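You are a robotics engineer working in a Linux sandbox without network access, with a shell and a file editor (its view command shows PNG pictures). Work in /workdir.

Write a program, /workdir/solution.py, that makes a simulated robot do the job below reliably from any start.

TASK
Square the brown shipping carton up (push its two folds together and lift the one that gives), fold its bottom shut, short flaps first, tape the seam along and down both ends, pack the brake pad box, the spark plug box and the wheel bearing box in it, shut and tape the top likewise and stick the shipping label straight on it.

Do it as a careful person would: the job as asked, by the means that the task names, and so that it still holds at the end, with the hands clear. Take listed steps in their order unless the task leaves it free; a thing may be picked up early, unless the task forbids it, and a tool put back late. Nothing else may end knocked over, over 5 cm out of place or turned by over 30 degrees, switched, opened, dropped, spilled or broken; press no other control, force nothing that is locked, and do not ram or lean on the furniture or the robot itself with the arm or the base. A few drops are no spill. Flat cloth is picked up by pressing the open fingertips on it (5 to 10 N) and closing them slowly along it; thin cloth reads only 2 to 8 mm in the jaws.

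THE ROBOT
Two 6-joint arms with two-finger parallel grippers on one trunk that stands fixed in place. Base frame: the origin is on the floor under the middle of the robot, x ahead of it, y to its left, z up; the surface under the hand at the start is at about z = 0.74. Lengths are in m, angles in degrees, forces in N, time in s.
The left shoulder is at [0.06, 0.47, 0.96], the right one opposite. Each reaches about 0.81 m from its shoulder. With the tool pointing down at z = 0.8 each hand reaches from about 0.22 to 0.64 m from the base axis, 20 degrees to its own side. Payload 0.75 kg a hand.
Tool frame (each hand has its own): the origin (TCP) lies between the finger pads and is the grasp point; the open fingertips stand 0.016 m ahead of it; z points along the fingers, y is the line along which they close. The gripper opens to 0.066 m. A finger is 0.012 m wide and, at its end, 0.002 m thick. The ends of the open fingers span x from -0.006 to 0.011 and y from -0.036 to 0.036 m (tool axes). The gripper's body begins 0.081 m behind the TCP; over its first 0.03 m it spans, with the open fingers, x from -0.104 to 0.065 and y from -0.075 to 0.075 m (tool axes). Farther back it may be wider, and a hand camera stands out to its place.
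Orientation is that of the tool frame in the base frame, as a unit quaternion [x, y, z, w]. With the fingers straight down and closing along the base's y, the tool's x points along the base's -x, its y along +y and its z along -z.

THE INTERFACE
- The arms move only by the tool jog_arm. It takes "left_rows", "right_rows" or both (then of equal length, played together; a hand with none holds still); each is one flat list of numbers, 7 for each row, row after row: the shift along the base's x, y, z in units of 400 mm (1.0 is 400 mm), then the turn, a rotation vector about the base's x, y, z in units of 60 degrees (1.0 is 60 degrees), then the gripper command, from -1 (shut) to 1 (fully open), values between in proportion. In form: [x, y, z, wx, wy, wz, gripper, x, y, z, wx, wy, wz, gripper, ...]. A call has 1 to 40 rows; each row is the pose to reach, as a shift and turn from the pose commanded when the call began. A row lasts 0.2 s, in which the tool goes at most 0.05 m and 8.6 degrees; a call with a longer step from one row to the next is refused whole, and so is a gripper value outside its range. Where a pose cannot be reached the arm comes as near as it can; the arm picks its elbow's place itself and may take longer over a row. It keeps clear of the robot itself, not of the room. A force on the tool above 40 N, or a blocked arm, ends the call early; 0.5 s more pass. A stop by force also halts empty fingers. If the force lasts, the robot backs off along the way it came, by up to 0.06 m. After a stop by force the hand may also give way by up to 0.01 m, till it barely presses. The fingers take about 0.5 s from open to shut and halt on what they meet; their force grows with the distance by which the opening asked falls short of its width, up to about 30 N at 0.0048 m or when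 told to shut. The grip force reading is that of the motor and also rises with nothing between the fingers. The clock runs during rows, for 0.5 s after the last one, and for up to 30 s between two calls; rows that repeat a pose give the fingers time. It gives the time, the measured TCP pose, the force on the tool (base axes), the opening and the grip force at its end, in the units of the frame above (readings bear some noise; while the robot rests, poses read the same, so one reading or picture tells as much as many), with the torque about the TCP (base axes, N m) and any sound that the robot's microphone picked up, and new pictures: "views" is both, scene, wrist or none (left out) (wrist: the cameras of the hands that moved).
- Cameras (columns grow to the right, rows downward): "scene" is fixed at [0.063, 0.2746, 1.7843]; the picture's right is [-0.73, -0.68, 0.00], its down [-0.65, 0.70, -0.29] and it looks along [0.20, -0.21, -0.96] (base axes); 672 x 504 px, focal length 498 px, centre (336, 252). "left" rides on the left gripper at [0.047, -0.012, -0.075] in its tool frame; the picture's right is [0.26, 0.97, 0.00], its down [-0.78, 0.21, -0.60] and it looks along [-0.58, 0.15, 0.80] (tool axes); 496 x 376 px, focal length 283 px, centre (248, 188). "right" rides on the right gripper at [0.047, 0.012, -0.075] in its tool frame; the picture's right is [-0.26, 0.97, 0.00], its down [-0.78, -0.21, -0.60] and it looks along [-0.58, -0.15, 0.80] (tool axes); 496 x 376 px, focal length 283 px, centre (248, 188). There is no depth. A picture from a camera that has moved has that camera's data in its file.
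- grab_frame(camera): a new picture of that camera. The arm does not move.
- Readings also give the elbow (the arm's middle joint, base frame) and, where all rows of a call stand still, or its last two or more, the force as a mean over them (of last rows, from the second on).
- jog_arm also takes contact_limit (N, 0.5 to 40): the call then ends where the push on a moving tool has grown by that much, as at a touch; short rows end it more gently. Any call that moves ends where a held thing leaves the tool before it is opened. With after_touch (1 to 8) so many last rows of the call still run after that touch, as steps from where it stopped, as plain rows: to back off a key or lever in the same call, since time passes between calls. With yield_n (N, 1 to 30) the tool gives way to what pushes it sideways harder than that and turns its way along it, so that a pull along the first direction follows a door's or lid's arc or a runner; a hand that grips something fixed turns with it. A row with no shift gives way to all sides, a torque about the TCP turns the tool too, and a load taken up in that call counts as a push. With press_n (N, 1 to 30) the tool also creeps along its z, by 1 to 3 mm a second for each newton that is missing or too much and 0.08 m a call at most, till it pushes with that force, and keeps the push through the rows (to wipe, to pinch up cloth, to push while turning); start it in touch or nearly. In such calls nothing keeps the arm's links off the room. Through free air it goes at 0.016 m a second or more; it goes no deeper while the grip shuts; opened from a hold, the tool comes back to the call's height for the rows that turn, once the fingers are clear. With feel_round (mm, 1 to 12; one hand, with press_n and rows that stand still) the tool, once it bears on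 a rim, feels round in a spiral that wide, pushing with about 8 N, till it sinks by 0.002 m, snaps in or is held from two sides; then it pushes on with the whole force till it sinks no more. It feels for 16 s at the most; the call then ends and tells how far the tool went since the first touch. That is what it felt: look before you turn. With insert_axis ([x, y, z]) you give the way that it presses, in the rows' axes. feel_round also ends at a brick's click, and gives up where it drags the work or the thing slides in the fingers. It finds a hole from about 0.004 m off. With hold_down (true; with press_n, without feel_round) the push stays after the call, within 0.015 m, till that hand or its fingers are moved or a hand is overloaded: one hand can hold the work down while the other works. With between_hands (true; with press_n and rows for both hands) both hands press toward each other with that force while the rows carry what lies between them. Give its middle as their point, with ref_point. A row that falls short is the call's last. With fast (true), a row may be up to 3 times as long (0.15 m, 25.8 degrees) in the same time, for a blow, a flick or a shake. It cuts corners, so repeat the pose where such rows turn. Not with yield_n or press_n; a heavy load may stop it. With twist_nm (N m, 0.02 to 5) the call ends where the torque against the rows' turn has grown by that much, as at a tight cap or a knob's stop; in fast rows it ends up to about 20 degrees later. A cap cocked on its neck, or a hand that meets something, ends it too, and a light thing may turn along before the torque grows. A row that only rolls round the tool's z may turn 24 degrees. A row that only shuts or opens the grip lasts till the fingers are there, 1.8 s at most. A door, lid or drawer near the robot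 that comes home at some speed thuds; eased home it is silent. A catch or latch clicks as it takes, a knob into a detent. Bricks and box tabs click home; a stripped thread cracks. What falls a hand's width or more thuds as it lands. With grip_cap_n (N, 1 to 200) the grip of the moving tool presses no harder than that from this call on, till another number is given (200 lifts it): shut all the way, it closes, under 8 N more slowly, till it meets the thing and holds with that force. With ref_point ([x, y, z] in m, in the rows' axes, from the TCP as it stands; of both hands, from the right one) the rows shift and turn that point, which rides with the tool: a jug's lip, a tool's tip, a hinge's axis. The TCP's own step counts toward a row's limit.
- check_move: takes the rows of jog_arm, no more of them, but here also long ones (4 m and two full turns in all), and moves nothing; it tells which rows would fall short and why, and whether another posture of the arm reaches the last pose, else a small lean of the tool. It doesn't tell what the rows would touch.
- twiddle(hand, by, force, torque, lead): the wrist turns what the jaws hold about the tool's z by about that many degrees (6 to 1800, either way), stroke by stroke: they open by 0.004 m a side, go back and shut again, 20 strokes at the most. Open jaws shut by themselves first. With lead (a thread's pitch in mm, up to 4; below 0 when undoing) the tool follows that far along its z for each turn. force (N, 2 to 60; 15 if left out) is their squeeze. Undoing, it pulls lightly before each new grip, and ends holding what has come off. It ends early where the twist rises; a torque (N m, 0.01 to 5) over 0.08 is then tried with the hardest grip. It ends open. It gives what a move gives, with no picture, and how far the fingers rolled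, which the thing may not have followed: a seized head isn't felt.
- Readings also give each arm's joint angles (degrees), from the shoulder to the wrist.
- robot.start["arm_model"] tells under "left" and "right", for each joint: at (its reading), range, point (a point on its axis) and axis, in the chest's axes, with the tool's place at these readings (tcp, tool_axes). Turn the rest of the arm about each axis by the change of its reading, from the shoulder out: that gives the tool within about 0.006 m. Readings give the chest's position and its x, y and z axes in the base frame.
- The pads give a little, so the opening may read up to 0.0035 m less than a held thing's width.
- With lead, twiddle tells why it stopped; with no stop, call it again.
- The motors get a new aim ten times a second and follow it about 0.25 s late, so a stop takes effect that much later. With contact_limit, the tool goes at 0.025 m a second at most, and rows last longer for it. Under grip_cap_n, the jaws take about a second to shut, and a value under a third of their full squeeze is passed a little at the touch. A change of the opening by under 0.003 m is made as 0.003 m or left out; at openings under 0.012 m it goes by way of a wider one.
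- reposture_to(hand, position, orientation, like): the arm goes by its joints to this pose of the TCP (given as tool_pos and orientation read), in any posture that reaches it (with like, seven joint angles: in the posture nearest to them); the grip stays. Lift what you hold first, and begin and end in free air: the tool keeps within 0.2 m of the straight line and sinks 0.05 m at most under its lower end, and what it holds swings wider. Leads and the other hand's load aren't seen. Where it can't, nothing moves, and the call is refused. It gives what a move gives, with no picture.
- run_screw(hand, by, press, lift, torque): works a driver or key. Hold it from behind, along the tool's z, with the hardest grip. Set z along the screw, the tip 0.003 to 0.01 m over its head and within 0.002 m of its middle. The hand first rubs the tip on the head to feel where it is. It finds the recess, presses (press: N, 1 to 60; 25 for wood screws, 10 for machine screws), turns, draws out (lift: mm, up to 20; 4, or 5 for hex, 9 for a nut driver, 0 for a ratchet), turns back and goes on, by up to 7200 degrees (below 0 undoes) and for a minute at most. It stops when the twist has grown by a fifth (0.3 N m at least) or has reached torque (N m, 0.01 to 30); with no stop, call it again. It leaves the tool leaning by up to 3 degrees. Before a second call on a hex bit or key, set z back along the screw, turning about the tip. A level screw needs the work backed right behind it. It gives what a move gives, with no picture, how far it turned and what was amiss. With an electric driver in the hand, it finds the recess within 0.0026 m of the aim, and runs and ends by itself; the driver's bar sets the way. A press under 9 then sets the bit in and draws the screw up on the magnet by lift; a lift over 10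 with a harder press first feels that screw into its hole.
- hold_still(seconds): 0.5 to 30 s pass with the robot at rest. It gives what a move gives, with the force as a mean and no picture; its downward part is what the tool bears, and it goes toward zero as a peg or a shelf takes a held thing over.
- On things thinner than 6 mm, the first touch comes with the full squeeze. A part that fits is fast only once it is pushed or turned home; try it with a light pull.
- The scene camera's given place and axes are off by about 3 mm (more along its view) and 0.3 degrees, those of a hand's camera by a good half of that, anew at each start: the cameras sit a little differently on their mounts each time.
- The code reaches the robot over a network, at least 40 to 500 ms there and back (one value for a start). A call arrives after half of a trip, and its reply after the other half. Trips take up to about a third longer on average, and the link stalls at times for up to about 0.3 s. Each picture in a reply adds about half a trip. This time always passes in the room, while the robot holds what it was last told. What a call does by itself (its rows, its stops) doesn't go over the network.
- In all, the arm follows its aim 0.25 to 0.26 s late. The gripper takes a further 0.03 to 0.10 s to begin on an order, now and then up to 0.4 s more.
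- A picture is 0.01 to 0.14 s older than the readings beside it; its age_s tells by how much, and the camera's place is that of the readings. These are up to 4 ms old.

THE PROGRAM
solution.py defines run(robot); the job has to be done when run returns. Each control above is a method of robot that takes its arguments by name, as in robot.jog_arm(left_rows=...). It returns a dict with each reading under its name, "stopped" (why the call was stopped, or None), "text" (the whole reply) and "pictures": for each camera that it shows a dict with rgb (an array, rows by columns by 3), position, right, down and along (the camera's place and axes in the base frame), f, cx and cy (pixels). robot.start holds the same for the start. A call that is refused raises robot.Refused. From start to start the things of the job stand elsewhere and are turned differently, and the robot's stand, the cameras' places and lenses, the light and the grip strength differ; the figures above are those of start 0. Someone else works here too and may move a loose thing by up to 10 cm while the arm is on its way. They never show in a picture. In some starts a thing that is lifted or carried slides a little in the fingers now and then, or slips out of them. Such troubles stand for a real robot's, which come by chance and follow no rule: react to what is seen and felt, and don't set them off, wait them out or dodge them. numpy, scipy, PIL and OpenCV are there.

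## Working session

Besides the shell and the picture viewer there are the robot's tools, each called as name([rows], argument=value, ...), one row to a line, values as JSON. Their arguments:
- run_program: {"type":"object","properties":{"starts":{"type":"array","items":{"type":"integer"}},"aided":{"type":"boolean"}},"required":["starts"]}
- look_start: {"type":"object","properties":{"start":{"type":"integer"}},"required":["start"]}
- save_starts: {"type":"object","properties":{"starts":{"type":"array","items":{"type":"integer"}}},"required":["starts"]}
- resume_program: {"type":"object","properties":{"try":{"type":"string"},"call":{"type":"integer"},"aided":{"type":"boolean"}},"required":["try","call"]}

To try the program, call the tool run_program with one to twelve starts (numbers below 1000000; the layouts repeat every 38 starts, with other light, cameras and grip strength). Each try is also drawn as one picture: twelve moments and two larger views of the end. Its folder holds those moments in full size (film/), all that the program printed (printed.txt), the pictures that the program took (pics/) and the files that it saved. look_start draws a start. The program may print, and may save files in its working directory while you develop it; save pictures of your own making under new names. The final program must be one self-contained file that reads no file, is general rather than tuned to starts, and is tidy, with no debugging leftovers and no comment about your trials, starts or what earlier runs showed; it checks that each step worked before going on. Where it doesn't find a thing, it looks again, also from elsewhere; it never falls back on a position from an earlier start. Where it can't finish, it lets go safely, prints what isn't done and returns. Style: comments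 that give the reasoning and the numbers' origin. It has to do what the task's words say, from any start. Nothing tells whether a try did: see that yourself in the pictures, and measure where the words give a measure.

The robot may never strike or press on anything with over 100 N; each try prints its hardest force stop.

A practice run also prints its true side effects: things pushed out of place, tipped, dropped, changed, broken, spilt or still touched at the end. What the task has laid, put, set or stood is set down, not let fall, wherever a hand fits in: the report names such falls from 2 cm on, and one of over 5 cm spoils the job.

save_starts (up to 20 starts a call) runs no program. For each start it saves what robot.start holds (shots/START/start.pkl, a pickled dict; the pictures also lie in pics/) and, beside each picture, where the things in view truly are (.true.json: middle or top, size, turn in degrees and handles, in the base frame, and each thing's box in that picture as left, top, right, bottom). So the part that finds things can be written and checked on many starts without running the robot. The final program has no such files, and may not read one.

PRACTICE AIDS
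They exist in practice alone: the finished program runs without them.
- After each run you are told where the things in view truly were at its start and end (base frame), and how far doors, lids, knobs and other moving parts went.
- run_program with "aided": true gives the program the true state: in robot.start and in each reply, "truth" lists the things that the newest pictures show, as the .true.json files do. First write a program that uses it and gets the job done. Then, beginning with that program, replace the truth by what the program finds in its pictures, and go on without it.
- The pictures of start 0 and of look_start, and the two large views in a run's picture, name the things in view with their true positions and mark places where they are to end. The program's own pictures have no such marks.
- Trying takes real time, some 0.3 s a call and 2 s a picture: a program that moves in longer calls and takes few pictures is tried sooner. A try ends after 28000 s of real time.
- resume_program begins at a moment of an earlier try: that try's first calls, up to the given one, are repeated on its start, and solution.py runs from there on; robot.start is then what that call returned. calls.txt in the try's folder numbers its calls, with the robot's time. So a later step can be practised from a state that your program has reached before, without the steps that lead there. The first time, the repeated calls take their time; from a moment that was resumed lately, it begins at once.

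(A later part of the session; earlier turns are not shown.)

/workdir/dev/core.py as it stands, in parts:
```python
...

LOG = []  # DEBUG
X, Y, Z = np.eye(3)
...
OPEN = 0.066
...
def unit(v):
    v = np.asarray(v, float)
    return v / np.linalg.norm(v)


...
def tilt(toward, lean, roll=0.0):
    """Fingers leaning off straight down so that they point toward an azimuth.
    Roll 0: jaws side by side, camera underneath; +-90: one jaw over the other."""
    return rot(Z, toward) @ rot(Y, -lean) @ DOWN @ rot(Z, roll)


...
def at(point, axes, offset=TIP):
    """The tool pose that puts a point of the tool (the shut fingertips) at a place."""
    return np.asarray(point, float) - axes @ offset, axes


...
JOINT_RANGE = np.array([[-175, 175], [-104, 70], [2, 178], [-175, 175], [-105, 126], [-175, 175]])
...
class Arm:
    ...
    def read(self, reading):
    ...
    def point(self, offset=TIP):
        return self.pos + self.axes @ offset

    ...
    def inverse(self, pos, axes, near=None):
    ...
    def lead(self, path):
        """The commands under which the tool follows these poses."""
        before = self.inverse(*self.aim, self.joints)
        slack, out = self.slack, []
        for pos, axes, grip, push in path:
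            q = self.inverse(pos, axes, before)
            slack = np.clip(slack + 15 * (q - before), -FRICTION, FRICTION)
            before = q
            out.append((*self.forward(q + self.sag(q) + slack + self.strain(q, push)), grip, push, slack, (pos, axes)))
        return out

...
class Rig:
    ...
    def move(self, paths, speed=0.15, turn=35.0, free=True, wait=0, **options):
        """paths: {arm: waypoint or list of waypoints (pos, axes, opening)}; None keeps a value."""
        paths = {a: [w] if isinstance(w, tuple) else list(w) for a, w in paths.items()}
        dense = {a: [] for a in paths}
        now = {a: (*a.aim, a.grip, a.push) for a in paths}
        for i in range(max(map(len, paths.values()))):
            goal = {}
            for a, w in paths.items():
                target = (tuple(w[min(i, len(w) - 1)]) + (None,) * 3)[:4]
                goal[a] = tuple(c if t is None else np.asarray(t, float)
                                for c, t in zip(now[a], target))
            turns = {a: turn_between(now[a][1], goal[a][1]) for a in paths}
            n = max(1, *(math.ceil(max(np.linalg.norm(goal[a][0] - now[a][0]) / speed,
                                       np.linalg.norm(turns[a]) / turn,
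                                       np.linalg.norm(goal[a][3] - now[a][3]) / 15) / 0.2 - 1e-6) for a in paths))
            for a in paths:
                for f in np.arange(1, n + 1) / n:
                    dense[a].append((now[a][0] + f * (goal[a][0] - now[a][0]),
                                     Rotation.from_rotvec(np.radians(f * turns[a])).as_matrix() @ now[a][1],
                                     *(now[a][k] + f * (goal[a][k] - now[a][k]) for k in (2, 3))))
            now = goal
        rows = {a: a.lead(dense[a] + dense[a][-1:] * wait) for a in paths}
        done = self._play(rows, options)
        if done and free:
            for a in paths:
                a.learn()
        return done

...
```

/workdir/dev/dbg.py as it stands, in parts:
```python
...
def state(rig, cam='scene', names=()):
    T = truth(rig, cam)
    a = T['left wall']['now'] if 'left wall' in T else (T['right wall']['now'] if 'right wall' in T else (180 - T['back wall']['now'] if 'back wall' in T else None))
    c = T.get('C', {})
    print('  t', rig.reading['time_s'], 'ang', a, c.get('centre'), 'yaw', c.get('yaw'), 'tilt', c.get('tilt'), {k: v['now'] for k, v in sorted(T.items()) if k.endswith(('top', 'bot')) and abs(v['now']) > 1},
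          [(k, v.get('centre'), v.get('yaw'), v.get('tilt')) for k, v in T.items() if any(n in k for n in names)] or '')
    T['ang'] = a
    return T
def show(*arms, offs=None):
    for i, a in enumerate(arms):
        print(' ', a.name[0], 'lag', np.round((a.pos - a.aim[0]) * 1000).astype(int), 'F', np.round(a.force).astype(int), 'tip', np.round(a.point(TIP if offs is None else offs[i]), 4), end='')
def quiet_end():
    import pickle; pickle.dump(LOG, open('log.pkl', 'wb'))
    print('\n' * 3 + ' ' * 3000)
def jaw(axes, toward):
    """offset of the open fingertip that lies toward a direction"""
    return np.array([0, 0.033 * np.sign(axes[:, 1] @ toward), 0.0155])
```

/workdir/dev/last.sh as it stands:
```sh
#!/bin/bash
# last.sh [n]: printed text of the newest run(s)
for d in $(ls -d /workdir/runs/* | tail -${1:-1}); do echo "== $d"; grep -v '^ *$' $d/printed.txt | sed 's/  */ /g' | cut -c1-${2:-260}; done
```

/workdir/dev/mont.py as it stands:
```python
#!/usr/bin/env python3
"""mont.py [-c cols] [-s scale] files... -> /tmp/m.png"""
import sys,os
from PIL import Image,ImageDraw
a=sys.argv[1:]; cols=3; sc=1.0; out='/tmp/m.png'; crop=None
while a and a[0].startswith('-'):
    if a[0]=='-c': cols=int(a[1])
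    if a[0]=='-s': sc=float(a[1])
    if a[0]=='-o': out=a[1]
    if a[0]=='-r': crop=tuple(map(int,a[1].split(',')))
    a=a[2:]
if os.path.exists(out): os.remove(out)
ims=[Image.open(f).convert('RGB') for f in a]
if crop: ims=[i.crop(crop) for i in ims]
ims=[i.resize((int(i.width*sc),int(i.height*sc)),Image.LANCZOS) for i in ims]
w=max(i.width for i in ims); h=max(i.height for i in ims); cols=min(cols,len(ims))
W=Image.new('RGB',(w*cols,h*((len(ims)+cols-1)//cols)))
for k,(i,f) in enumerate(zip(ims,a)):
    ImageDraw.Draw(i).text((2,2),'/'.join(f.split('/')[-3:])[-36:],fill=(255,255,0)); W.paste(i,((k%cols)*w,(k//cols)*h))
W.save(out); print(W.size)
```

```bash
cd /workdir; dev/last.sh
```

```text
== /workdir/runs/020_start14
[ -20.0466 32.5873 119.0805 -68.1835 35.4783 -140.1881]
REMARK 7.9 ['left hand out of reach, approached as far as the arm can: row 1 (row 1: joint 6 at its end (1 is at the shoulder); short by 0.009 m and 1.0 degrees)']
REMARK 8.8 ['left hand out of reach, approached as far as the arm can: row 1 (row 1: joint 6 at its end (1 is at the shoulder); short by 0.009 m and 1.0 degrees)']
REMARK 10.3 ['left hand out of reach, approached as far as the arm can: row 4 (row 4: joint 6 at its end (1 is at the shoulder); short by 0.005 m and 1.0 degrees)']
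0.9749091302565948 0.9958091408007197
REMARK 16.0 ['left hand out of reach, approached as far as the arm can: row 25 (row 25: joint 6 at its end (1 is at the shoulder); short by 0.003 m and 1.0 degrees)']
REMARK 18.9 ['left hand out of reach, approached as far as the arm can: row 11 (row 11: joint 6 at its end (1 is at the shoulder); short by 0.003 m and 2.0 degrees)']
REMARK 20.0 ['left hand out of reach, approached as far as the arm can: row 2 (row 2: joint 6 at its end (1 is at the shoulder); short by 0.003 m and 1.0 degrees)']
 l lag [-17 -27 3] F [-3 1 0] tip [0.3749 0.198 0.9791] r lag [-20 27 0] F [-4 -4 -2] tip [ 0.3737 -0.1572 1.0046] t 23.0 ang 2.0 [0.408, 0.105, 0.742] yaw -90.0 tilt 0 {} 
 l lag [-17 -27 3] F [-2 1 0] tip [0.3749 0.198 0.9791] r lag [-22 27 -1] F [-1 -1 -3] tip [ 0.3723 -0.1553 1.0211] t 24.5 ang 2.0 [0.408, 0.105, 0.742] yaw -90.0 tilt 0 {} 
 l lag [-18 -27 3] F [-2 -1 1] tip [0.3745 0.1975 0.9794] r lag [-19 24 -3] F [-4 -4 -4] tip [ 0.3746 -0.1544 1.0423] t 26.1 ang 2.0 [0.408, 0.105, 0.742] yaw -90.0 tilt 0 {} 
 l lag [ -8 -14 3] F [-5 2 0] tip [0.3847 0.1989 0.9788] r lag [-10 14 -4] F [-6 -4 -4] tip [ 0.3833 -0.1522 1.0922] t 28.6 ang 2.0 [0.408, 0.105, 0.742] yaw -90.0 tilt 0 {} 
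 l lag [-5 -9 2] F [-5 3 -1] tip [0.3878 0.1963 0.9782] r lag [-7 10 -4] F [-5 -5 -5] tip [ 0.3861 -0.1455 1.1149] t 30.4 ang 2.0 [0.408, 0.105, 0.742] yaw -90.0 tilt 0 {} 
 l lag [-3 -6 1] F [-5 2 -1] tip [0.3899 0.1989 0.9771] r lag [-1 3 -2] F [6 5 2] tip [ 0.392 -0.1966 1.041 ] t 34.1 ang 2.0 [0.408, 0.105, 0.742] yaw -90.0 tilt 0 {} 
 l lag [-4 -6 2] F [-5 3 0] tip [0.3884 0.1393 0.9776] r lag [-16 -4 -19] F [1 0 2] tip [ 0.3775 -0.099 1.1503] t 40.0 ang 2.0 [0.408, 0.105, 0.742] yaw -90.0 tilt 0 {} 
 l lag [-3 -5 2] F [-4 2 0] tip [0.39 0.1403 0.9777] r lag [ 1 1 -3] F [8 7 7] tip [ 0.3935 -0.1524 1.1559] t 42.8 ang 2.0 [0.408, 0.105, 0.742] yaw -90.0 tilt 0 {} 
 l lag [-3 -5 2] F [-4 2 -1] tip [0.3901 0.1404 0.9777] r lag [ 0 1 -2] F [6 4 3] tip [ 0.3932 -0.2241 1.1065] t 46.2 ang 2.0 [0.408, 0.105, 0.742] yaw -90.0 tilt 0 {} 
```

```bash
cd /workdir; python3 - <<'E'
s=open('/workdir/dev/core.py').read()
s=s.replace("""            q = self.inverse(pos, axes, before)
""","""            q = np.clip(self.inverse(pos, axes, before), JOINT_RANGE[:, 0] + 4, JOINT_RANGE[:, 1] - 4)
            if np.abs(q - self.inverse(pos, axes, before)).max() > 1: CLIPS.append((self.name, np.round(self.inverse(pos, axes, before))))  # DEBUG
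""")
s=s.replace("LOG = []  # DEBUG","LOG, CLIPS = [], []  # DEBUG")
s=s.replace("""        done = self._play""","""        if CLIPS: print('CLIP', len(CLIPS), CLIPS[len(CLIPS) // 2]); CLIPS.clear()  # DEBUG
        done = self._play""")
open('/workdir/dev/core.py','w').write(s)
E
cat dev/core.py dev/dbg.py dev/e8.py > solution.py
```

```text
(no output)
```

run_program(starts=[14], aided=true)

```text
start 14: the program ran to its end; ended at 48 s after 27 calls; force stops 0; side effects: sp carton left is still touched; picture: runs/021_start14/film.png
truly, at the start (base frame, m): brown shipping carton middle [0.408, 0.105, 0.742], turned -90.0 degrees; brake pad box middle [0.298, 0.289, 0.755], turned -132.0 degrees; brown shipping carton inside top [0.363, 0.105, 0.828], turned -90.0 degrees; spark plug box middle [0.37, 0.435, 0.752], turned 118.0 degrees; wheel bearing box middle [0.273, -0.29, 0.752], turned -84.0 degrees; shipping label middle [0.493, 0.355, 0.815], turned -90.0 degrees; brown shipping carton back bottom flap middle [0.314, -0.065, 0.752], turned to 0.0 degrees (shut 90.0, open 0.0); label feeder middle [0.519, 0.355, 0.777], turned -90.0 degrees; brown shipping carton back wall middle [0.408, -0.065, 0.752], turned to 178.0 degrees (shut 90.0, open 0.0); brown shipping carton front bottom flap middle [0.314, 0.105, 0.742], turned to 0.0 degrees (shut 90.0, open 0.0); brown shipping carton left bottom flap middle [0.318, 0.14, 0.749], turned to 0.0 degrees (shut 90.0, open 0.0); brown shipping carton left wall middle [0.408, 0.14, 0.749], turned to 2.0 degrees (shut 90.0, open 0.0); brown shipping carton back top flap middle [0.502, -0.065, 0.752], turned to 0.0 degrees (shut 90.0, open 0.0); brown shipping carton front top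 flap middle [0.502, 0.105, 0.742], turned to 0.0 degrees (shut 90.0, open 0.0); brown shipping carton left top flap middle [0.498, 0.14, 0.749], turned to 0.0 degrees (shut 90.0, open 0.0); red tape gun middle [0.432, -0.331, 0.769], turned 10.0 degrees
truly, at the end (base frame, m): brown shipping carton middle [0.411, 0.049, 0.742], turned -91.0 degrees; brake pad box middle [0.298, 0.289, 0.755], turned -132.0 degrees; brown shipping carton inside top [0.366, 0.05, 0.828], turned -91.0 degrees; spark plug box middle [0.37, 0.435, 0.752], turned 118.0 degrees; wheel bearing box middle [0.273, -0.29, 0.752], turned -84.0 degrees; shipping label middle [0.493, 0.355, 0.815], turned -90.0 degrees; brown shipping carton left wall middle [0.412, 0.084, 0.749], turned to 2.0 degrees (shut 90.0, open 0.0); brown shipping carton left bottom flap middle [0.322, 0.086, 0.749], turned to 0.0 degrees (shut 90.0, open 0.0); brown shipping carton left top flap middle [0.502, 0.082, 0.749], turned to -0.1 degrees (shut 90.0, open 0.0); brown shipping carton front bottom flap middle [0.317, 0.051, 0.742], turned to 0.2 degrees (shut 90.0, open 0.0); brown shipping carton back wall middle [0.407, -0.121, 0.752], turned to 178.0 degrees (shut 90.0, open 0.0); brown shipping carton front top flap middle [0.505, 0.047, 0.742], turned to 0.2 degrees (shut 90.0, open 0.0); brown shipping carton back bottom flap middle [0.313, -0.119, 0.751], turned to 0.4 degrees (shut 90.0, open 0.0); red tape gun middle [0.432, -0.331, 0.769], turned 10.0 degrees; brown shipping carton back top flap middle [0.501, -0.123, 0.751], turned to 0.4 degrees (shut 90.0, open 0.0); label feeder middle [0.519, 0.355, 0.777], turned -90.0 degrees
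truly, parts that move: brown shipping carton back bottom flap turns from 90 (shut) to 0 (open) degrees: 0 at the start, 0 to 0.4 on the way, 0.4 at the end; brown shipping carton back wall turns from 90 (shut) to 0 (open) degrees: 178 at the start, 178 to 178 on the way, 178 at the end; brown shipping carton front bottom flap turns from 90 (shut) to 0 (open) degrees: 0 at the start, 0 to 0.2 on the way, 0.2 at the end; brown shipping carton left bottom flap turns from 90 (shut) to 0 (open) degrees: 0 at the start, 0 to 0 on the way, 0 at the end; brown shipping carton left wall turns from 90 (shut) to 0 (open) degrees: 2 at the start, 2 to 2.1 on the way, 2 at the end; brown shipping carton back top flap turns from 90 (shut) to 0 (open) degrees: 0 at the start, 0 to 0.4 on the way, 0.4 at the end; brown shipping carton front top flap turns from 90 (shut) to 0 (open) degrees: 0 at the start, 0 to 0.2 on the way, 0.2 at the end; brown shipping carton left top flap turns from 90 (shut) to 0 (open) degrees: 0 at the start, -0.1 to 0 on the way, -0.1 at the end
```

```bash
cd /workdir; dev/last.sh
```

```text
== /workdir/runs/021_start14
[ -20.0466 32.5873 119.0805 -68.1835 35.4783 -140.1881]
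CLIP 1 ('left', array([-17., 0., 106., -37., 67., 176.]))
CLIP 9 ('left', array([-17., 5., 114., -41., 57., 182.]))
CLIP 7 ('left', array([-18., 21., 121., -56., 42., 197.]))
CLIP 7 ('left', array([-18., 31., 120., -67., 37., 200.]))
0.7426456730283753 0.7415593790607944
CLIP 5 ('left', array([-18., 32., 120., -68., 36., 221.]))
CLIP 8 ('left', array([-18., 32., 120., -67., 36., 202.]))
CLIP 8 ('left', array([-19., 32., 120., -67., 36., 201.]))
CLIP 7 ('left', array([-19., 32., 119., -67., 36., 199.]))
CLIP 13 ('left', array([-20., 32., 119., -68., 36., 213.]))
 l lag [ 0 -3 3] F [-1 14 1] tip [0.3926 0.2221 0.7468] r lag [-3 2 -1] F [ -4 -16 2] tip [ 0.3905 -0.1834 0.7501] t 25.1 ang 2.0 [0.408, 0.108, 0.742] yaw -90.0 tilt 0 {} 
CLIP 3 ('left', array([-20., 32., 119., -67., 36., 219.]))
 l lag [ 1 -5 5] F [-1 14 2] tip [0.3936 0.2198 0.7486] r lag [-5 2 -5] F [ 1 -13 -4] tip [ 0.3882 -0.1815 0.7632] t 26.6 ang 2.1 [0.408, 0.109, 0.746] yaw -91.0 tilt 2 {} 
CLIP 3 ('left', array([-20., 32., 119., -67., 36., 219.]))
 l lag [ -2 -12 8] F [0 7 3] tip [0.3914 0.2125 0.7519] r lag [-9 8 -4] F [ 0 -8 -4] tip [ 0.3843 -0.1706 0.7879] t 28.2 ang 2.0 [0.407, 0.119, 0.753] yaw -91.0 tilt 5 {} 
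CLIP 8 ('left', array([-21., 32., 119., -68., 35., 218.]))
 l lag [ 1 -5 10] F [-6 9 15] tip [0.3937 0.2078 0.7539] r lag [-7 4 -6] F [ 1 -4 -4] tip [ 0.386 -0.162 0.8362] t 30.7 ang 2.0 [0.41, 0.119, 0.767] yaw -91.0 tilt 12 {} 
CLIP 4 ('left', array([-23., 33., 118., -68., 35., 217.]))
 l lag [ 5 0 11] F [-8 13 19] tip [0.3978 0.205 0.755 ] r lag [-3 -3 -7] F [ 0 -6 -3] tip [ 0.39 -0.159 0.8578] t 32.5 ang 2.1 [0.414, 0.117, 0.773] yaw -91.0 tilt 15 {} 
CLIP 14 ('left', array([-23., 33., 117., -68., 35., 216.]))
 l lag [ 3 -2 6] F [-2 2 9] tip [0.396 0.2027 0.7498] r lag [-2 1 0] F [1 1 2] tip [ 0.3905 -0.1981 0.7882] t 36.2 ang 2.0 [0.413, 0.112, 0.742] yaw -91.0 tilt 0 {} 
CLIP 24 ('left', array([-24., 33., 117., -68., 34., 216.]))
 l lag [-1 -5 5] F [-4 4 7] tip [0.3924 0.1402 0.7492] r lag [-8 6 -3] F [-4 -6 -1] tip [ 0.3846 -0.0888 0.9116] t 42.0 ang 2.0 [0.411, 0.049, 0.742] yaw -91.0 tilt 0 {} 
CLIP 9 ('left', array([-31., 35., 111., -67., 32., 207.]))
 l lag [ 0 -5 5] F [-1 1 6] tip [0.3925 0.1403 0.7491] r lag [-1 -1 -3] F [5 4 0] tip [ 0.392 -0.1541 0.901 ] t 44.8 ang 2.0 [0.411, 0.049, 0.742] yaw -91.0 tilt 0 {} 
CLIP 12 ('left', array([-31., 35., 111., -67., 32., 207.]))
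 l lag [ 0 -5 5] F [-2 0 7] tip [0.3925 0.1403 0.7491] r lag [-1 -1 -2] F [0 0 2] tip [ 0.3919 -0.226 0.8519] t 48.1 ang 2.0 [0.411, 0.049, 0.742] yaw -91.0 tilt 0 {} 
```

```bash
cd /workdir; cat > dev/e8.py <<'E'
def run(robot):
    rig=Rig(robot); L,R=rig.arms
    cx,cy=0.408,0.105
    RL=tilt(-90,25,-90); RR=tilt(90,22,90)
    oL=jaw(RL,Y); oR=jaw(RR,-Y); yl=cy+0.12; yr=cy-0.29
    rig.move({L:at([cx,yl+0.02,0.88],RL,oL)+(OPEN,),R:at([cx,yr-0.02,0.86],RR,oR)+(OPEN,)})
    rig.move({L:at([cx,yl+0.014,0.755],RL,oL),R:at([cx,yr-0.018,0.755],RR,oR)},speed=0.1)
    rig.move({L:at([cx,yl+0.014,0.736],RL,oL),R:at([cx,yr-0.018,0.733],RR,oR)},speed=0.02,free=False)
    zl=L.point(oL)[2]; zr=R.point(oR)[2]; hl,hr=0.0025,0.009; print(zl,zr)
    for d in (0.012,0.009,0.006,0.003):
        rig.move({L:at([cx,yl+d,zl+hl],RL,oL),R:at([cx,yr-d,zr+hr],RR,oR)},speed=0.02)
    def both(a,F,shift=0,w=OPEN,lean=25):
        t=math.radians(a); A=np.array([cx,yl-shift,zl+hl]); C=np.array([cx,yl-shift-0.24-0.17*math.cos(t),zr+0.003+0.17*math.sin(t)])
        f=F*unit(A-C); RR=tilt(90,max(22,a-70),90)
        return at(A,tilt(-90,lean,-90),oL*[1,w/OPEN,1])+(w,-Y*abs(f[1])),at(C,RR,oR)+(None,f)
    def go(seq,speed=0.04,**kw):
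        w=[both(*s) for s in seq]; rig.move({L:[x[0] for x in w],R:[x[1] for x in w]},speed=speed,free=False,**kw); show(L,R,offs=(oL*[1,L.width/OPEN,1],oR)); return state(rig)
    go([(2,0),(2,14)])
    go([(8,14)])
    go([(18,12,0.01)])
    go([(18,9,0.04,0,35)],speed=0.02)
    go([(25,9,0.04,0,35),(35,7,0.045,0,35)])
    go([(45,5,0.05,0,35)])
    go([(45,1,0.05,0,35),(35,0,0.05,0,35),(25,0,0.05,0,35),(15,0,0.05,0,35)])
    go([(25,8,0.05,0,35),(45,6,0.05,0,35),(60,4,0.06,0,35),(75,4,0.07,0,38),(86,4,0.08,0,38)])
    go([(86,1,0.08,0,38),(80,0,0.08,0,38),(70,0,0.08,0,38)])
    go([(60,0,0.08,0,38),(50,0,0.08,0,38),(40,0,0.08,0,38)])
    quiet_end()
E
cat dev/core.py dev/dbg.py dev/e8.py > solution.py
```

```text
(no output)
```

run_program(starts=[14], aided=true)

```text
start 14: the program ran to its end; ended at 39 s after 27 calls; force stops 0; side effects: sp carton left is still touched; picture: runs/022_start14/film.png
truly, at the start (base frame, m): brown shipping carton middle [0.408, 0.105, 0.742], turned -90.0 degrees; brake pad box middle [0.298, 0.289, 0.755], turned -132.0 degrees; brown shipping carton inside top [0.363, 0.105, 0.828], turned -90.0 degrees; spark plug box middle [0.37, 0.435, 0.752], turned 118.0 degrees; wheel bearing box middle [0.273, -0.29, 0.752], turned -84.0 degrees; shipping label middle [0.493, 0.355, 0.815], turned -90.0 degrees; brown shipping carton back bottom flap middle [0.314, -0.065, 0.752], turned to 0.0 degrees (shut 90.0, open 0.0); label feeder middle [0.519, 0.355, 0.777], turned -90.0 degrees; brown shipping carton back wall middle [0.408, -0.065, 0.752], turned to 178.0 degrees (shut 90.0, open 0.0); brown shipping carton front bottom flap middle [0.314, 0.105, 0.742], turned to 0.0 degrees (shut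 90.0, open 0.0); brown shipping carton left bottom flap middle [0.318, 0.14, 0.749], turned to 0.0 degrees (shut 90.0, open 0.0); brown shipping carton left wall middle [0.408, 0.14, 0.749], turned to 2.0 degrees (shut 90.0, open 0.0); brown shipping carton back top flap middle [0.502, -0.065, 0.752], turned to 0.0 degrees (shut 90.0, open 0.0); brown shipping carton front top flap middle [0.502, 0.105, 0.742], turned to 0.0 degrees (shut 90.0, open 0.0); brown shipping carton left top flap middle [0.498, 0.14, 0.749], turned to 0.0 degrees (shut 90.0, open 0.0); red tape gun middle [0.432, -0.331, 0.769], turned 10.0 degrees
truly, at the end (base frame, m): brown shipping carton middle [0.411, 0.044, 0.742], turned -90.0 degrees; brake pad box middle [0.298, 0.289, 0.755], turned -132.0 degrees; brown shipping carton inside top [0.366, 0.044, 0.828], turned -90.0 degrees; spark plug box middle [0.37, 0.435, 0.752], turned 118.0 degrees; wheel bearing box middle [0.273, -0.29, 0.752], turned -84.0 degrees; shipping label middle [0.493, 0.355, 0.815], turned -90.0 degrees; brown shipping carton left wall middle [0.411, 0.079, 0.749], turned to 2.0 degrees (shut 90.0, open 0.0); brown shipping carton left top flap middle [0.501, 0.08, 0.748], turned to 0.2 degrees (shut 90.0, open 0.0); brown shipping carton left bottom flap middle [0.321, 0.079, 0.748], turned to 0.2 degrees (shut 90.0, open 0.0); brown shipping carton front top flap middle [0.505, 0.045, 0.742], turned to 0.1 degrees (shut 90.0, open 0.0); brown shipping carton front bottom flap middle [0.317, 0.043, 0.742], turned to 0.1 degrees (shut 90.0, open 0.0); brown shipping carton back wall middle [0.412, -0.126, 0.752], turned to 178.0 degrees (shut 90.0, open 0.0); brown shipping carton back bottom flap middle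 [0.319, -0.126, 0.751], turned to 0.4 degrees (shut 90.0, open 0.0); red tape gun middle [0.432, -0.331, 0.769], turned 10.0 degrees; brown shipping carton back top flap middle [0.506, -0.125, 0.751], turned to 0.4 degrees (shut 90.0, open 0.0); label feeder middle [0.519, 0.355, 0.777], turned -90.0 degrees
truly, parts that move: brown shipping carton back bottom flap turns from 90 (shut) to 0 (open) degrees: 0 at the start, 0 to 0.4 on the way, 0.4 at the end; brown shipping carton back wall turns from 90 (shut) to 0 (open) degrees: 178 at the start, 163.8 to 178 on the way, 178 at the end; brown shipping carton front bottom flap turns from 90 (shut) to 0 (open) degrees: 0 at the start, 0 to 0.6 on the way, 0.1 at the end; brown shipping carton left bottom flap turns from 90 (shut) to 0 (open) degrees: 0 at the start, 0 to 0.2 on the way, 0.2 at the end; brown shipping carton left wall turns from 90 (shut) to 0 (open) degrees: 2 at the start, 2 to 16.2 on the way, 2 at the end; brown shipping carton back top flap turns from 90 (shut) to 0 (open) degrees: 0 at the start, 0 to 0.4 on the way, 0.4 at the end; brown shipping carton front top flap turns from 90 (shut) to 0 (open) degrees: 0 at the start, 0 to 0.1 on the way, 0.1 at the end; brown shipping carton left top flap turns from 90 (shut) to 0 (open) degrees: 0 at the start, 0 to 0.2 on the way, 0.2 at the end
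```

```bash
cd /workdir; dev/last.sh
```

```text
== /workdir/runs/022_start14
0.7399868154119696 0.7419096077849487
 l lag [ 1 -1 0] F [-5 18 1] tip [0.4095 0.2244 0.7429] r lag [0 1 0] F [ -2 -16 3] tip [ 0.408 -0.1845 0.7514] t 13.0 ang 2.0 [0.408, 0.107, 0.742] yaw -90.0 tilt 0 {} 
 l lag [ 1 -1 0] F [-3 17 1] tip [0.4093 0.2242 0.7431] r lag [-4 0 -6] F [ 0 -15 -5] tip [ 0.4036 -0.1837 0.763 ] t 14.6 ang 6.0 [0.407, 0.106, 0.742] yaw -91.0 tilt 0 {} 
 l lag [1 2 0] F [-4 15 1] tip [0.4096 0.2167 0.7428] r lag [-6 2 -5] F [ 0 -11 -3] tip [ 0.4025 -0.1846 0.7929] t 16.3 ang 16.2 [0.407, 0.099, 0.742] yaw -91.0 tilt 0 {} 
 l lag [ 0 -9 7] F [3 3 5] tip [0.4082 0.1759 0.7496] r lag [-4 4 -3] F [ 6 -2 -2] tip [ 0.4038 -0.2126 0.794 ] t 18.9 ang 11.2 [0.407, 0.073, 0.746] yaw -91.0 tilt 2 {} 
 l lag [ 1 -5 7] F [-6 10 10] tip [0.4091 0.1752 0.7495] r lag [-1 -5 -6] F [ 0 -8 -3] tip [ 0.4068 -0.2042 0.8364] t 21.2 ang 2.0 [0.409, 0.077, 0.767] yaw -90.0 tilt 12 {} 
 l lag [2 0 8] F [-9 14 17] tip [0.4104 0.1749 0.7505] r lag [ 4 -13 -6] F [ 0 -10 -1] tip [ 0.4118 -0.1985 0.8592] t 22.9 ang 2.0 [0.411, 0.078, 0.773] yaw -90.0 tilt 15 {} 
 l lag [ 2 -2 4] F [-3 3 7] tip [0.4098 0.1729 0.7464] r lag [ 0 -1 0] F [1 1 2] tip [ 0.4074 -0.2305 0.7885] t 26.7 ang 2.0 [0.411, 0.072, 0.742] yaw -90.0 tilt 0 {} 
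 l lag [-2 -6 4] F [-5 5 4] tip [0.4062 0.1387 0.7468] r lag [-8 6 -3] F [-4 -5 -1] tip [ 0.4007 -0.1009 0.9112] t 32.6 ang 2.0 [0.411, 0.044, 0.742] yaw -90.0 tilt 0 {} 
 l lag [-2 -6 4] F [-5 4 6] tip [0.4063 0.1387 0.7465] r lag [ 1 -1 -3] F [5 5 0] tip [ 0.4084 -0.1543 0.9017] t 35.2 ang 2.0 [0.411, 0.044, 0.742] yaw -90.0 tilt 0 {} 
 l lag [-2 -6 4] F [-4 3 6] tip [0.4063 0.1386 0.7465] r lag [-1 -2 -1] F [1 1 2] tip [ 0.4073 -0.2268 0.8533] t 38.5 ang 2.0 [0.411, 0.044, 0.742] yaw -90.0 tilt 0 {} 
```

```bash
cd /workdir; python3 - <<'E'
s=open('/workdir/dev/e8.py').read()
i=s.index("    go([(2,0),(2,14)])")
s=s[:i]+'''    go([(2,0),(2,14)])
    go([(8,14)])
    go([(18,12,0.02,OPEN,30)])
    go([(30,10,0.04,OPEN,40)])
    go([(40,9,0.05,OPEN,48)])
    go([(50,8,0.06,OPEN,56)])
    go([(50,3,0.06,OPEN,56)])
    go([(45,0,0.06,OPEN,56),(35,0,0.06,OPEN,56)])
    go([(25,0,0.06,OPEN,56)])
    go([(15,0,0.06,OPEN,56),(5,0,0.06,OPEN,56)])
    robot.hold_still(seconds=5); state(rig)
    quiet_end()
'''
open('/workdir/dev/e8.py','w').write(s)
E
cat dev/core.py dev/dbg.py dev/e8.py > solution.py
```

```text
(no output)
```

run_program(starts=[14], aided=true)

```text
start 14: the program ran to its end; ended at 35 s after 29 calls; force stops 0; side effects: sp gun is still touched; picture: runs/023_start14/film.png
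truly, at the start (base frame, m): brown shipping carton middle [0.408, 0.105, 0.742], turned -90.0 degrees; brake pad box middle [0.298, 0.289, 0.755], turned -132.0 degrees; brown shipping carton inside top [0.363, 0.105, 0.828], turned -90.0 degrees; spark plug box middle [0.37, 0.435, 0.752], turned 118.0 degrees; wheel bearing box middle [0.273, -0.29, 0.752], turned -84.0 degrees; shipping label middle [0.493, 0.355, 0.815], turned -90.0 degrees; brown shipping carton back bottom flap middle [0.314, -0.065, 0.752], turned to 0.0 degrees (shut 90.0, open 0.0); label feeder middle [0.519, 0.355, 0.777], turned -90.0 degrees; brown shipping carton back wall middle [0.408, -0.065, 0.752], turned to 178.0 degrees (shut 90.0, open 0.0); brown shipping carton front bottom flap middle [0.314, 0.105, 0.742], turned to 0.0 degrees (shut 90.0, open 0.0); brown shipping carton left bottom flap middle [0.318, 0.14, 0.749], turned to 0.0 degrees (shut 90.0, open 0.0); brown shipping carton left wall middle [0.408, 0.14, 0.749], turned to 2.0 degrees (shut 90.0, open 0.0); brown shipping carton back top flap middle [0.502, -0.065, 0.752], turned to 0.0 degrees (shut 90.0, open 0.0); brown shipping carton front top flap middle [0.502, 0.105, 0.742], turned to 0.0 degrees (shut 90.0, open 0.0); brown shipping carton left top flap middle [0.498, 0.14, 0.749], turned to 0.0 degrees (shut 90.0, open 0.0); red tape gun middle [0.432, -0.331, 0.769], turned 10.0 degrees
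truly, at the end (base frame, m): brown shipping carton middle [0.41, 0.049, 0.742], turned -90.0 degrees; brake pad box middle [0.298, 0.289, 0.755], turned -132.0 degrees; brown shipping carton inside top [0.366, 0.049, 0.829], turned -90.0 degrees; spark plug box middle [0.37, 0.435, 0.752], turned 118.0 degrees; wheel bearing box middle [0.273, -0.29, 0.752], turned -84.0 degrees; shipping label middle [0.493, 0.355, 0.815], turned -90.0 degrees; brown shipping carton right wall middle [0.409, -0.155, 0.758], turned to 10.8 degrees (shut 90.0, open 0.0); brown shipping carton left wall middle [0.41, 0.086, 0.762], turned to 10.8 degrees (shut 90.0, open 0.0); brown shipping carton back wall middle [0.409, -0.118, 0.778], turned to 169.2 degrees (shut 90.0, open 0.0); brown shipping carton right bottom flap middle [0.319, -0.154, 0.758], turned to -0.0 degrees (shut 90.0, open 0.0); brown shipping carton right top flap middle [0.499, -0.155, 0.758], turned to -0.0 degrees (shut 90.0, open 0.0); brown shipping carton left top flap middle [0.5, 0.086, 0.762], turned to 0.0 degrees (shut 90.0, open 0.0); red tape gun middle [0.432, -0.331, 0.769], turned 10.0 degrees; brown shipping carton left bottom flap middle [0.32, 0.087, 0.762], turned to 0.0 degrees (shut 90.0, open 0.0); brown shipping carton back bottom flap middle [0.315, -0.117, 0.778], turned to 0.0 degrees (shut 90.0, open 0.0); brown shipping carton back top flap middle [0.503, -0.118, 0.778], turned to 0.0 degrees (shut 90.0, open 0.0)
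truly, parts that move: brown shipping carton back bottom flap turns from 90 (shut) to 0 (open) degrees: 0 at the start, 0 to 0 on the way, 0 at the end; brown shipping carton back wall turns from 90 (shut) to 0 (open) degrees: 178 at the start, 130.4 to 178 on the way, 169.2 at the end; brown shipping carton front bottom flap turns from 90 (shut) to 0 (open) degrees: 0 at the start, 0 to 0 on the way, -0 at the end; brown shipping carton left bottom flap turns from 90 (shut) to 0 (open) degrees: 0 at the start, 0 to 0 on the way, 0 at the end; brown shipping carton left wall turns from 90 (shut) to 0 (open) degrees: 2 at the start, 2 to 49.6 on the way, 10.8 at the end; brown shipping carton back top flap turns from 90 (shut) to 0 (open) degrees: 0 at the start, 0 to 0 on the way, 0 at the end; brown shipping carton front top flap turns from 90 (shut) to 0 (open) degrees: 0 at the start, 0 to 0 on the way, 0 at the end; brown shipping carton left top flap turns from 90 (shut) to 0 (open) degrees: 0 at the start, 0 to 0 on the way, 0 at the end
```

```bash
cd /workdir; dev/last.sh
```

```text
== /workdir/runs/023_start14
0.7398868527783831 0.7418519412258036
 l lag [1 0 1] F [-4 18 1] tip [0.4087 0.2249 0.7434] r lag [0 1 0] F [ -3 -17 3] tip [ 0.408 -0.1843 0.7507] t 12.8 ang 2.0 [0.408, 0.107, 0.742] yaw -90.0 tilt 0 {} 
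 l lag [ 0 -1 1] F [-4 17 1] tip [0.4084 0.2244 0.7433] r lag [-4 0 -7] F [ 0 -15 -5] tip [ 0.404 -0.1839 0.7619] t 14.4 ang 5.7 [0.407, 0.106, 0.742] yaw -91.0 tilt 0 {} 
 l lag [1 2 0] F [-4 15 1] tip [0.4092 0.2073 0.7426] r lag [-5 3 -6] F [ 5 -8 -3] tip [ 0.4032 -0.1937 0.7922] t 16.1 ang 16.4 [0.408, 0.089, 0.742] yaw -91.0 tilt 0 {} 
 l lag [0 0 0] F [ 1 10 2] tip [0.4085 0.1854 0.7424] r lag [-4 2 -4] F [ 0 -9 0] tip [ 0.4046 -0.2001 0.8265] t 18.0 ang 28.7 [0.409, 0.069, 0.742] yaw -91.0 tilt 0 {} 
 l lag [ 0 -1 0] F [2 7 1] tip [0.4081 0.1741 0.7422] r lag [-2 2 -3] F [ 0 -8 0] tip [ 0.406 -0.1933 0.8517] t 19.8 ang 39.1 [0.41, 0.058, 0.742] yaw -91.0 tilt 0 {} 
 l lag [-1 -1 0] F [2 8 2] tip [0.4069 0.1643 0.7422] r lag [-3 3 -1] F [ 0 -7 1] tip [ 0.4058 -0.1815 0.8738] t 21.3 ang 49.3 [0.41, 0.048, 0.742] yaw -91.0 tilt 0 {} 
 l lag [-3 -1 0] F [-1 3 1] tip [0.4054 0.1638 0.7422] r lag [-2 3 -1] F [ 2 -2 -1] tip [ 0.4062 -0.1811 0.8743] t 22.6 ang 49.6 [0.409, 0.048, 0.742] yaw -90.0 tilt 0 {} 
 l lag [-2 1 -1] F [1 0 0] tip [0.4057 0.1657 0.7413] r lag [ 0 -1 -1] F [ 0 -1 2] tip [ 0.4078 -0.2155 0.8409] t 24.8 ang 10.8 [0.41, 0.049, 0.742] yaw -90.0 tilt 0 {} 
 l lag [-2 1 -1] F [ 0 0 -1] tip [0.4057 0.1657 0.7413] r lag [-1 0 -1] F [0 0 2] tip [ 0.4073 -0.229 0.8157] t 26.6 ang 10.8 [0.41, 0.049, 0.742] yaw -90.0 tilt 0 {} 
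 l lag [-2 1 -1] F [1 0 0] tip [0.4057 0.1657 0.7413] r lag [0 0 0] F [1 2 4] tip [ 0.408 -0.2439 0.7595] t 29.1 ang 10.8 [0.41, 0.049, 0.742] yaw -90.0 tilt 0 {} 
 t 29.1 ang 10.8 [0.41, 0.049, 0.742] yaw -90.0 tilt 0 {} 
```

```bash
cd /workdir
ls runs/003_start14/pics; python3 dev/mont.py -c 3 -s 1 runs/003_start14/pics/*right.png
```

```text
000_left.json
000_left.png
000_right.json
000_right.png
000_scene.json
000_scene.png
001_scene.json
001_scene.png
002_right.json
002_right.png
003_right.json
003_right.png
004_right.json
004_right.png
005_right.json
005_right.png
007_right.json
007_right.png
008_right.json
008_right.png
010_right.json
010_right.png
011_left.json
011_left.png
013_left.json
013_left.png
014_left.json
014_left.png
(1488, 1128)
```

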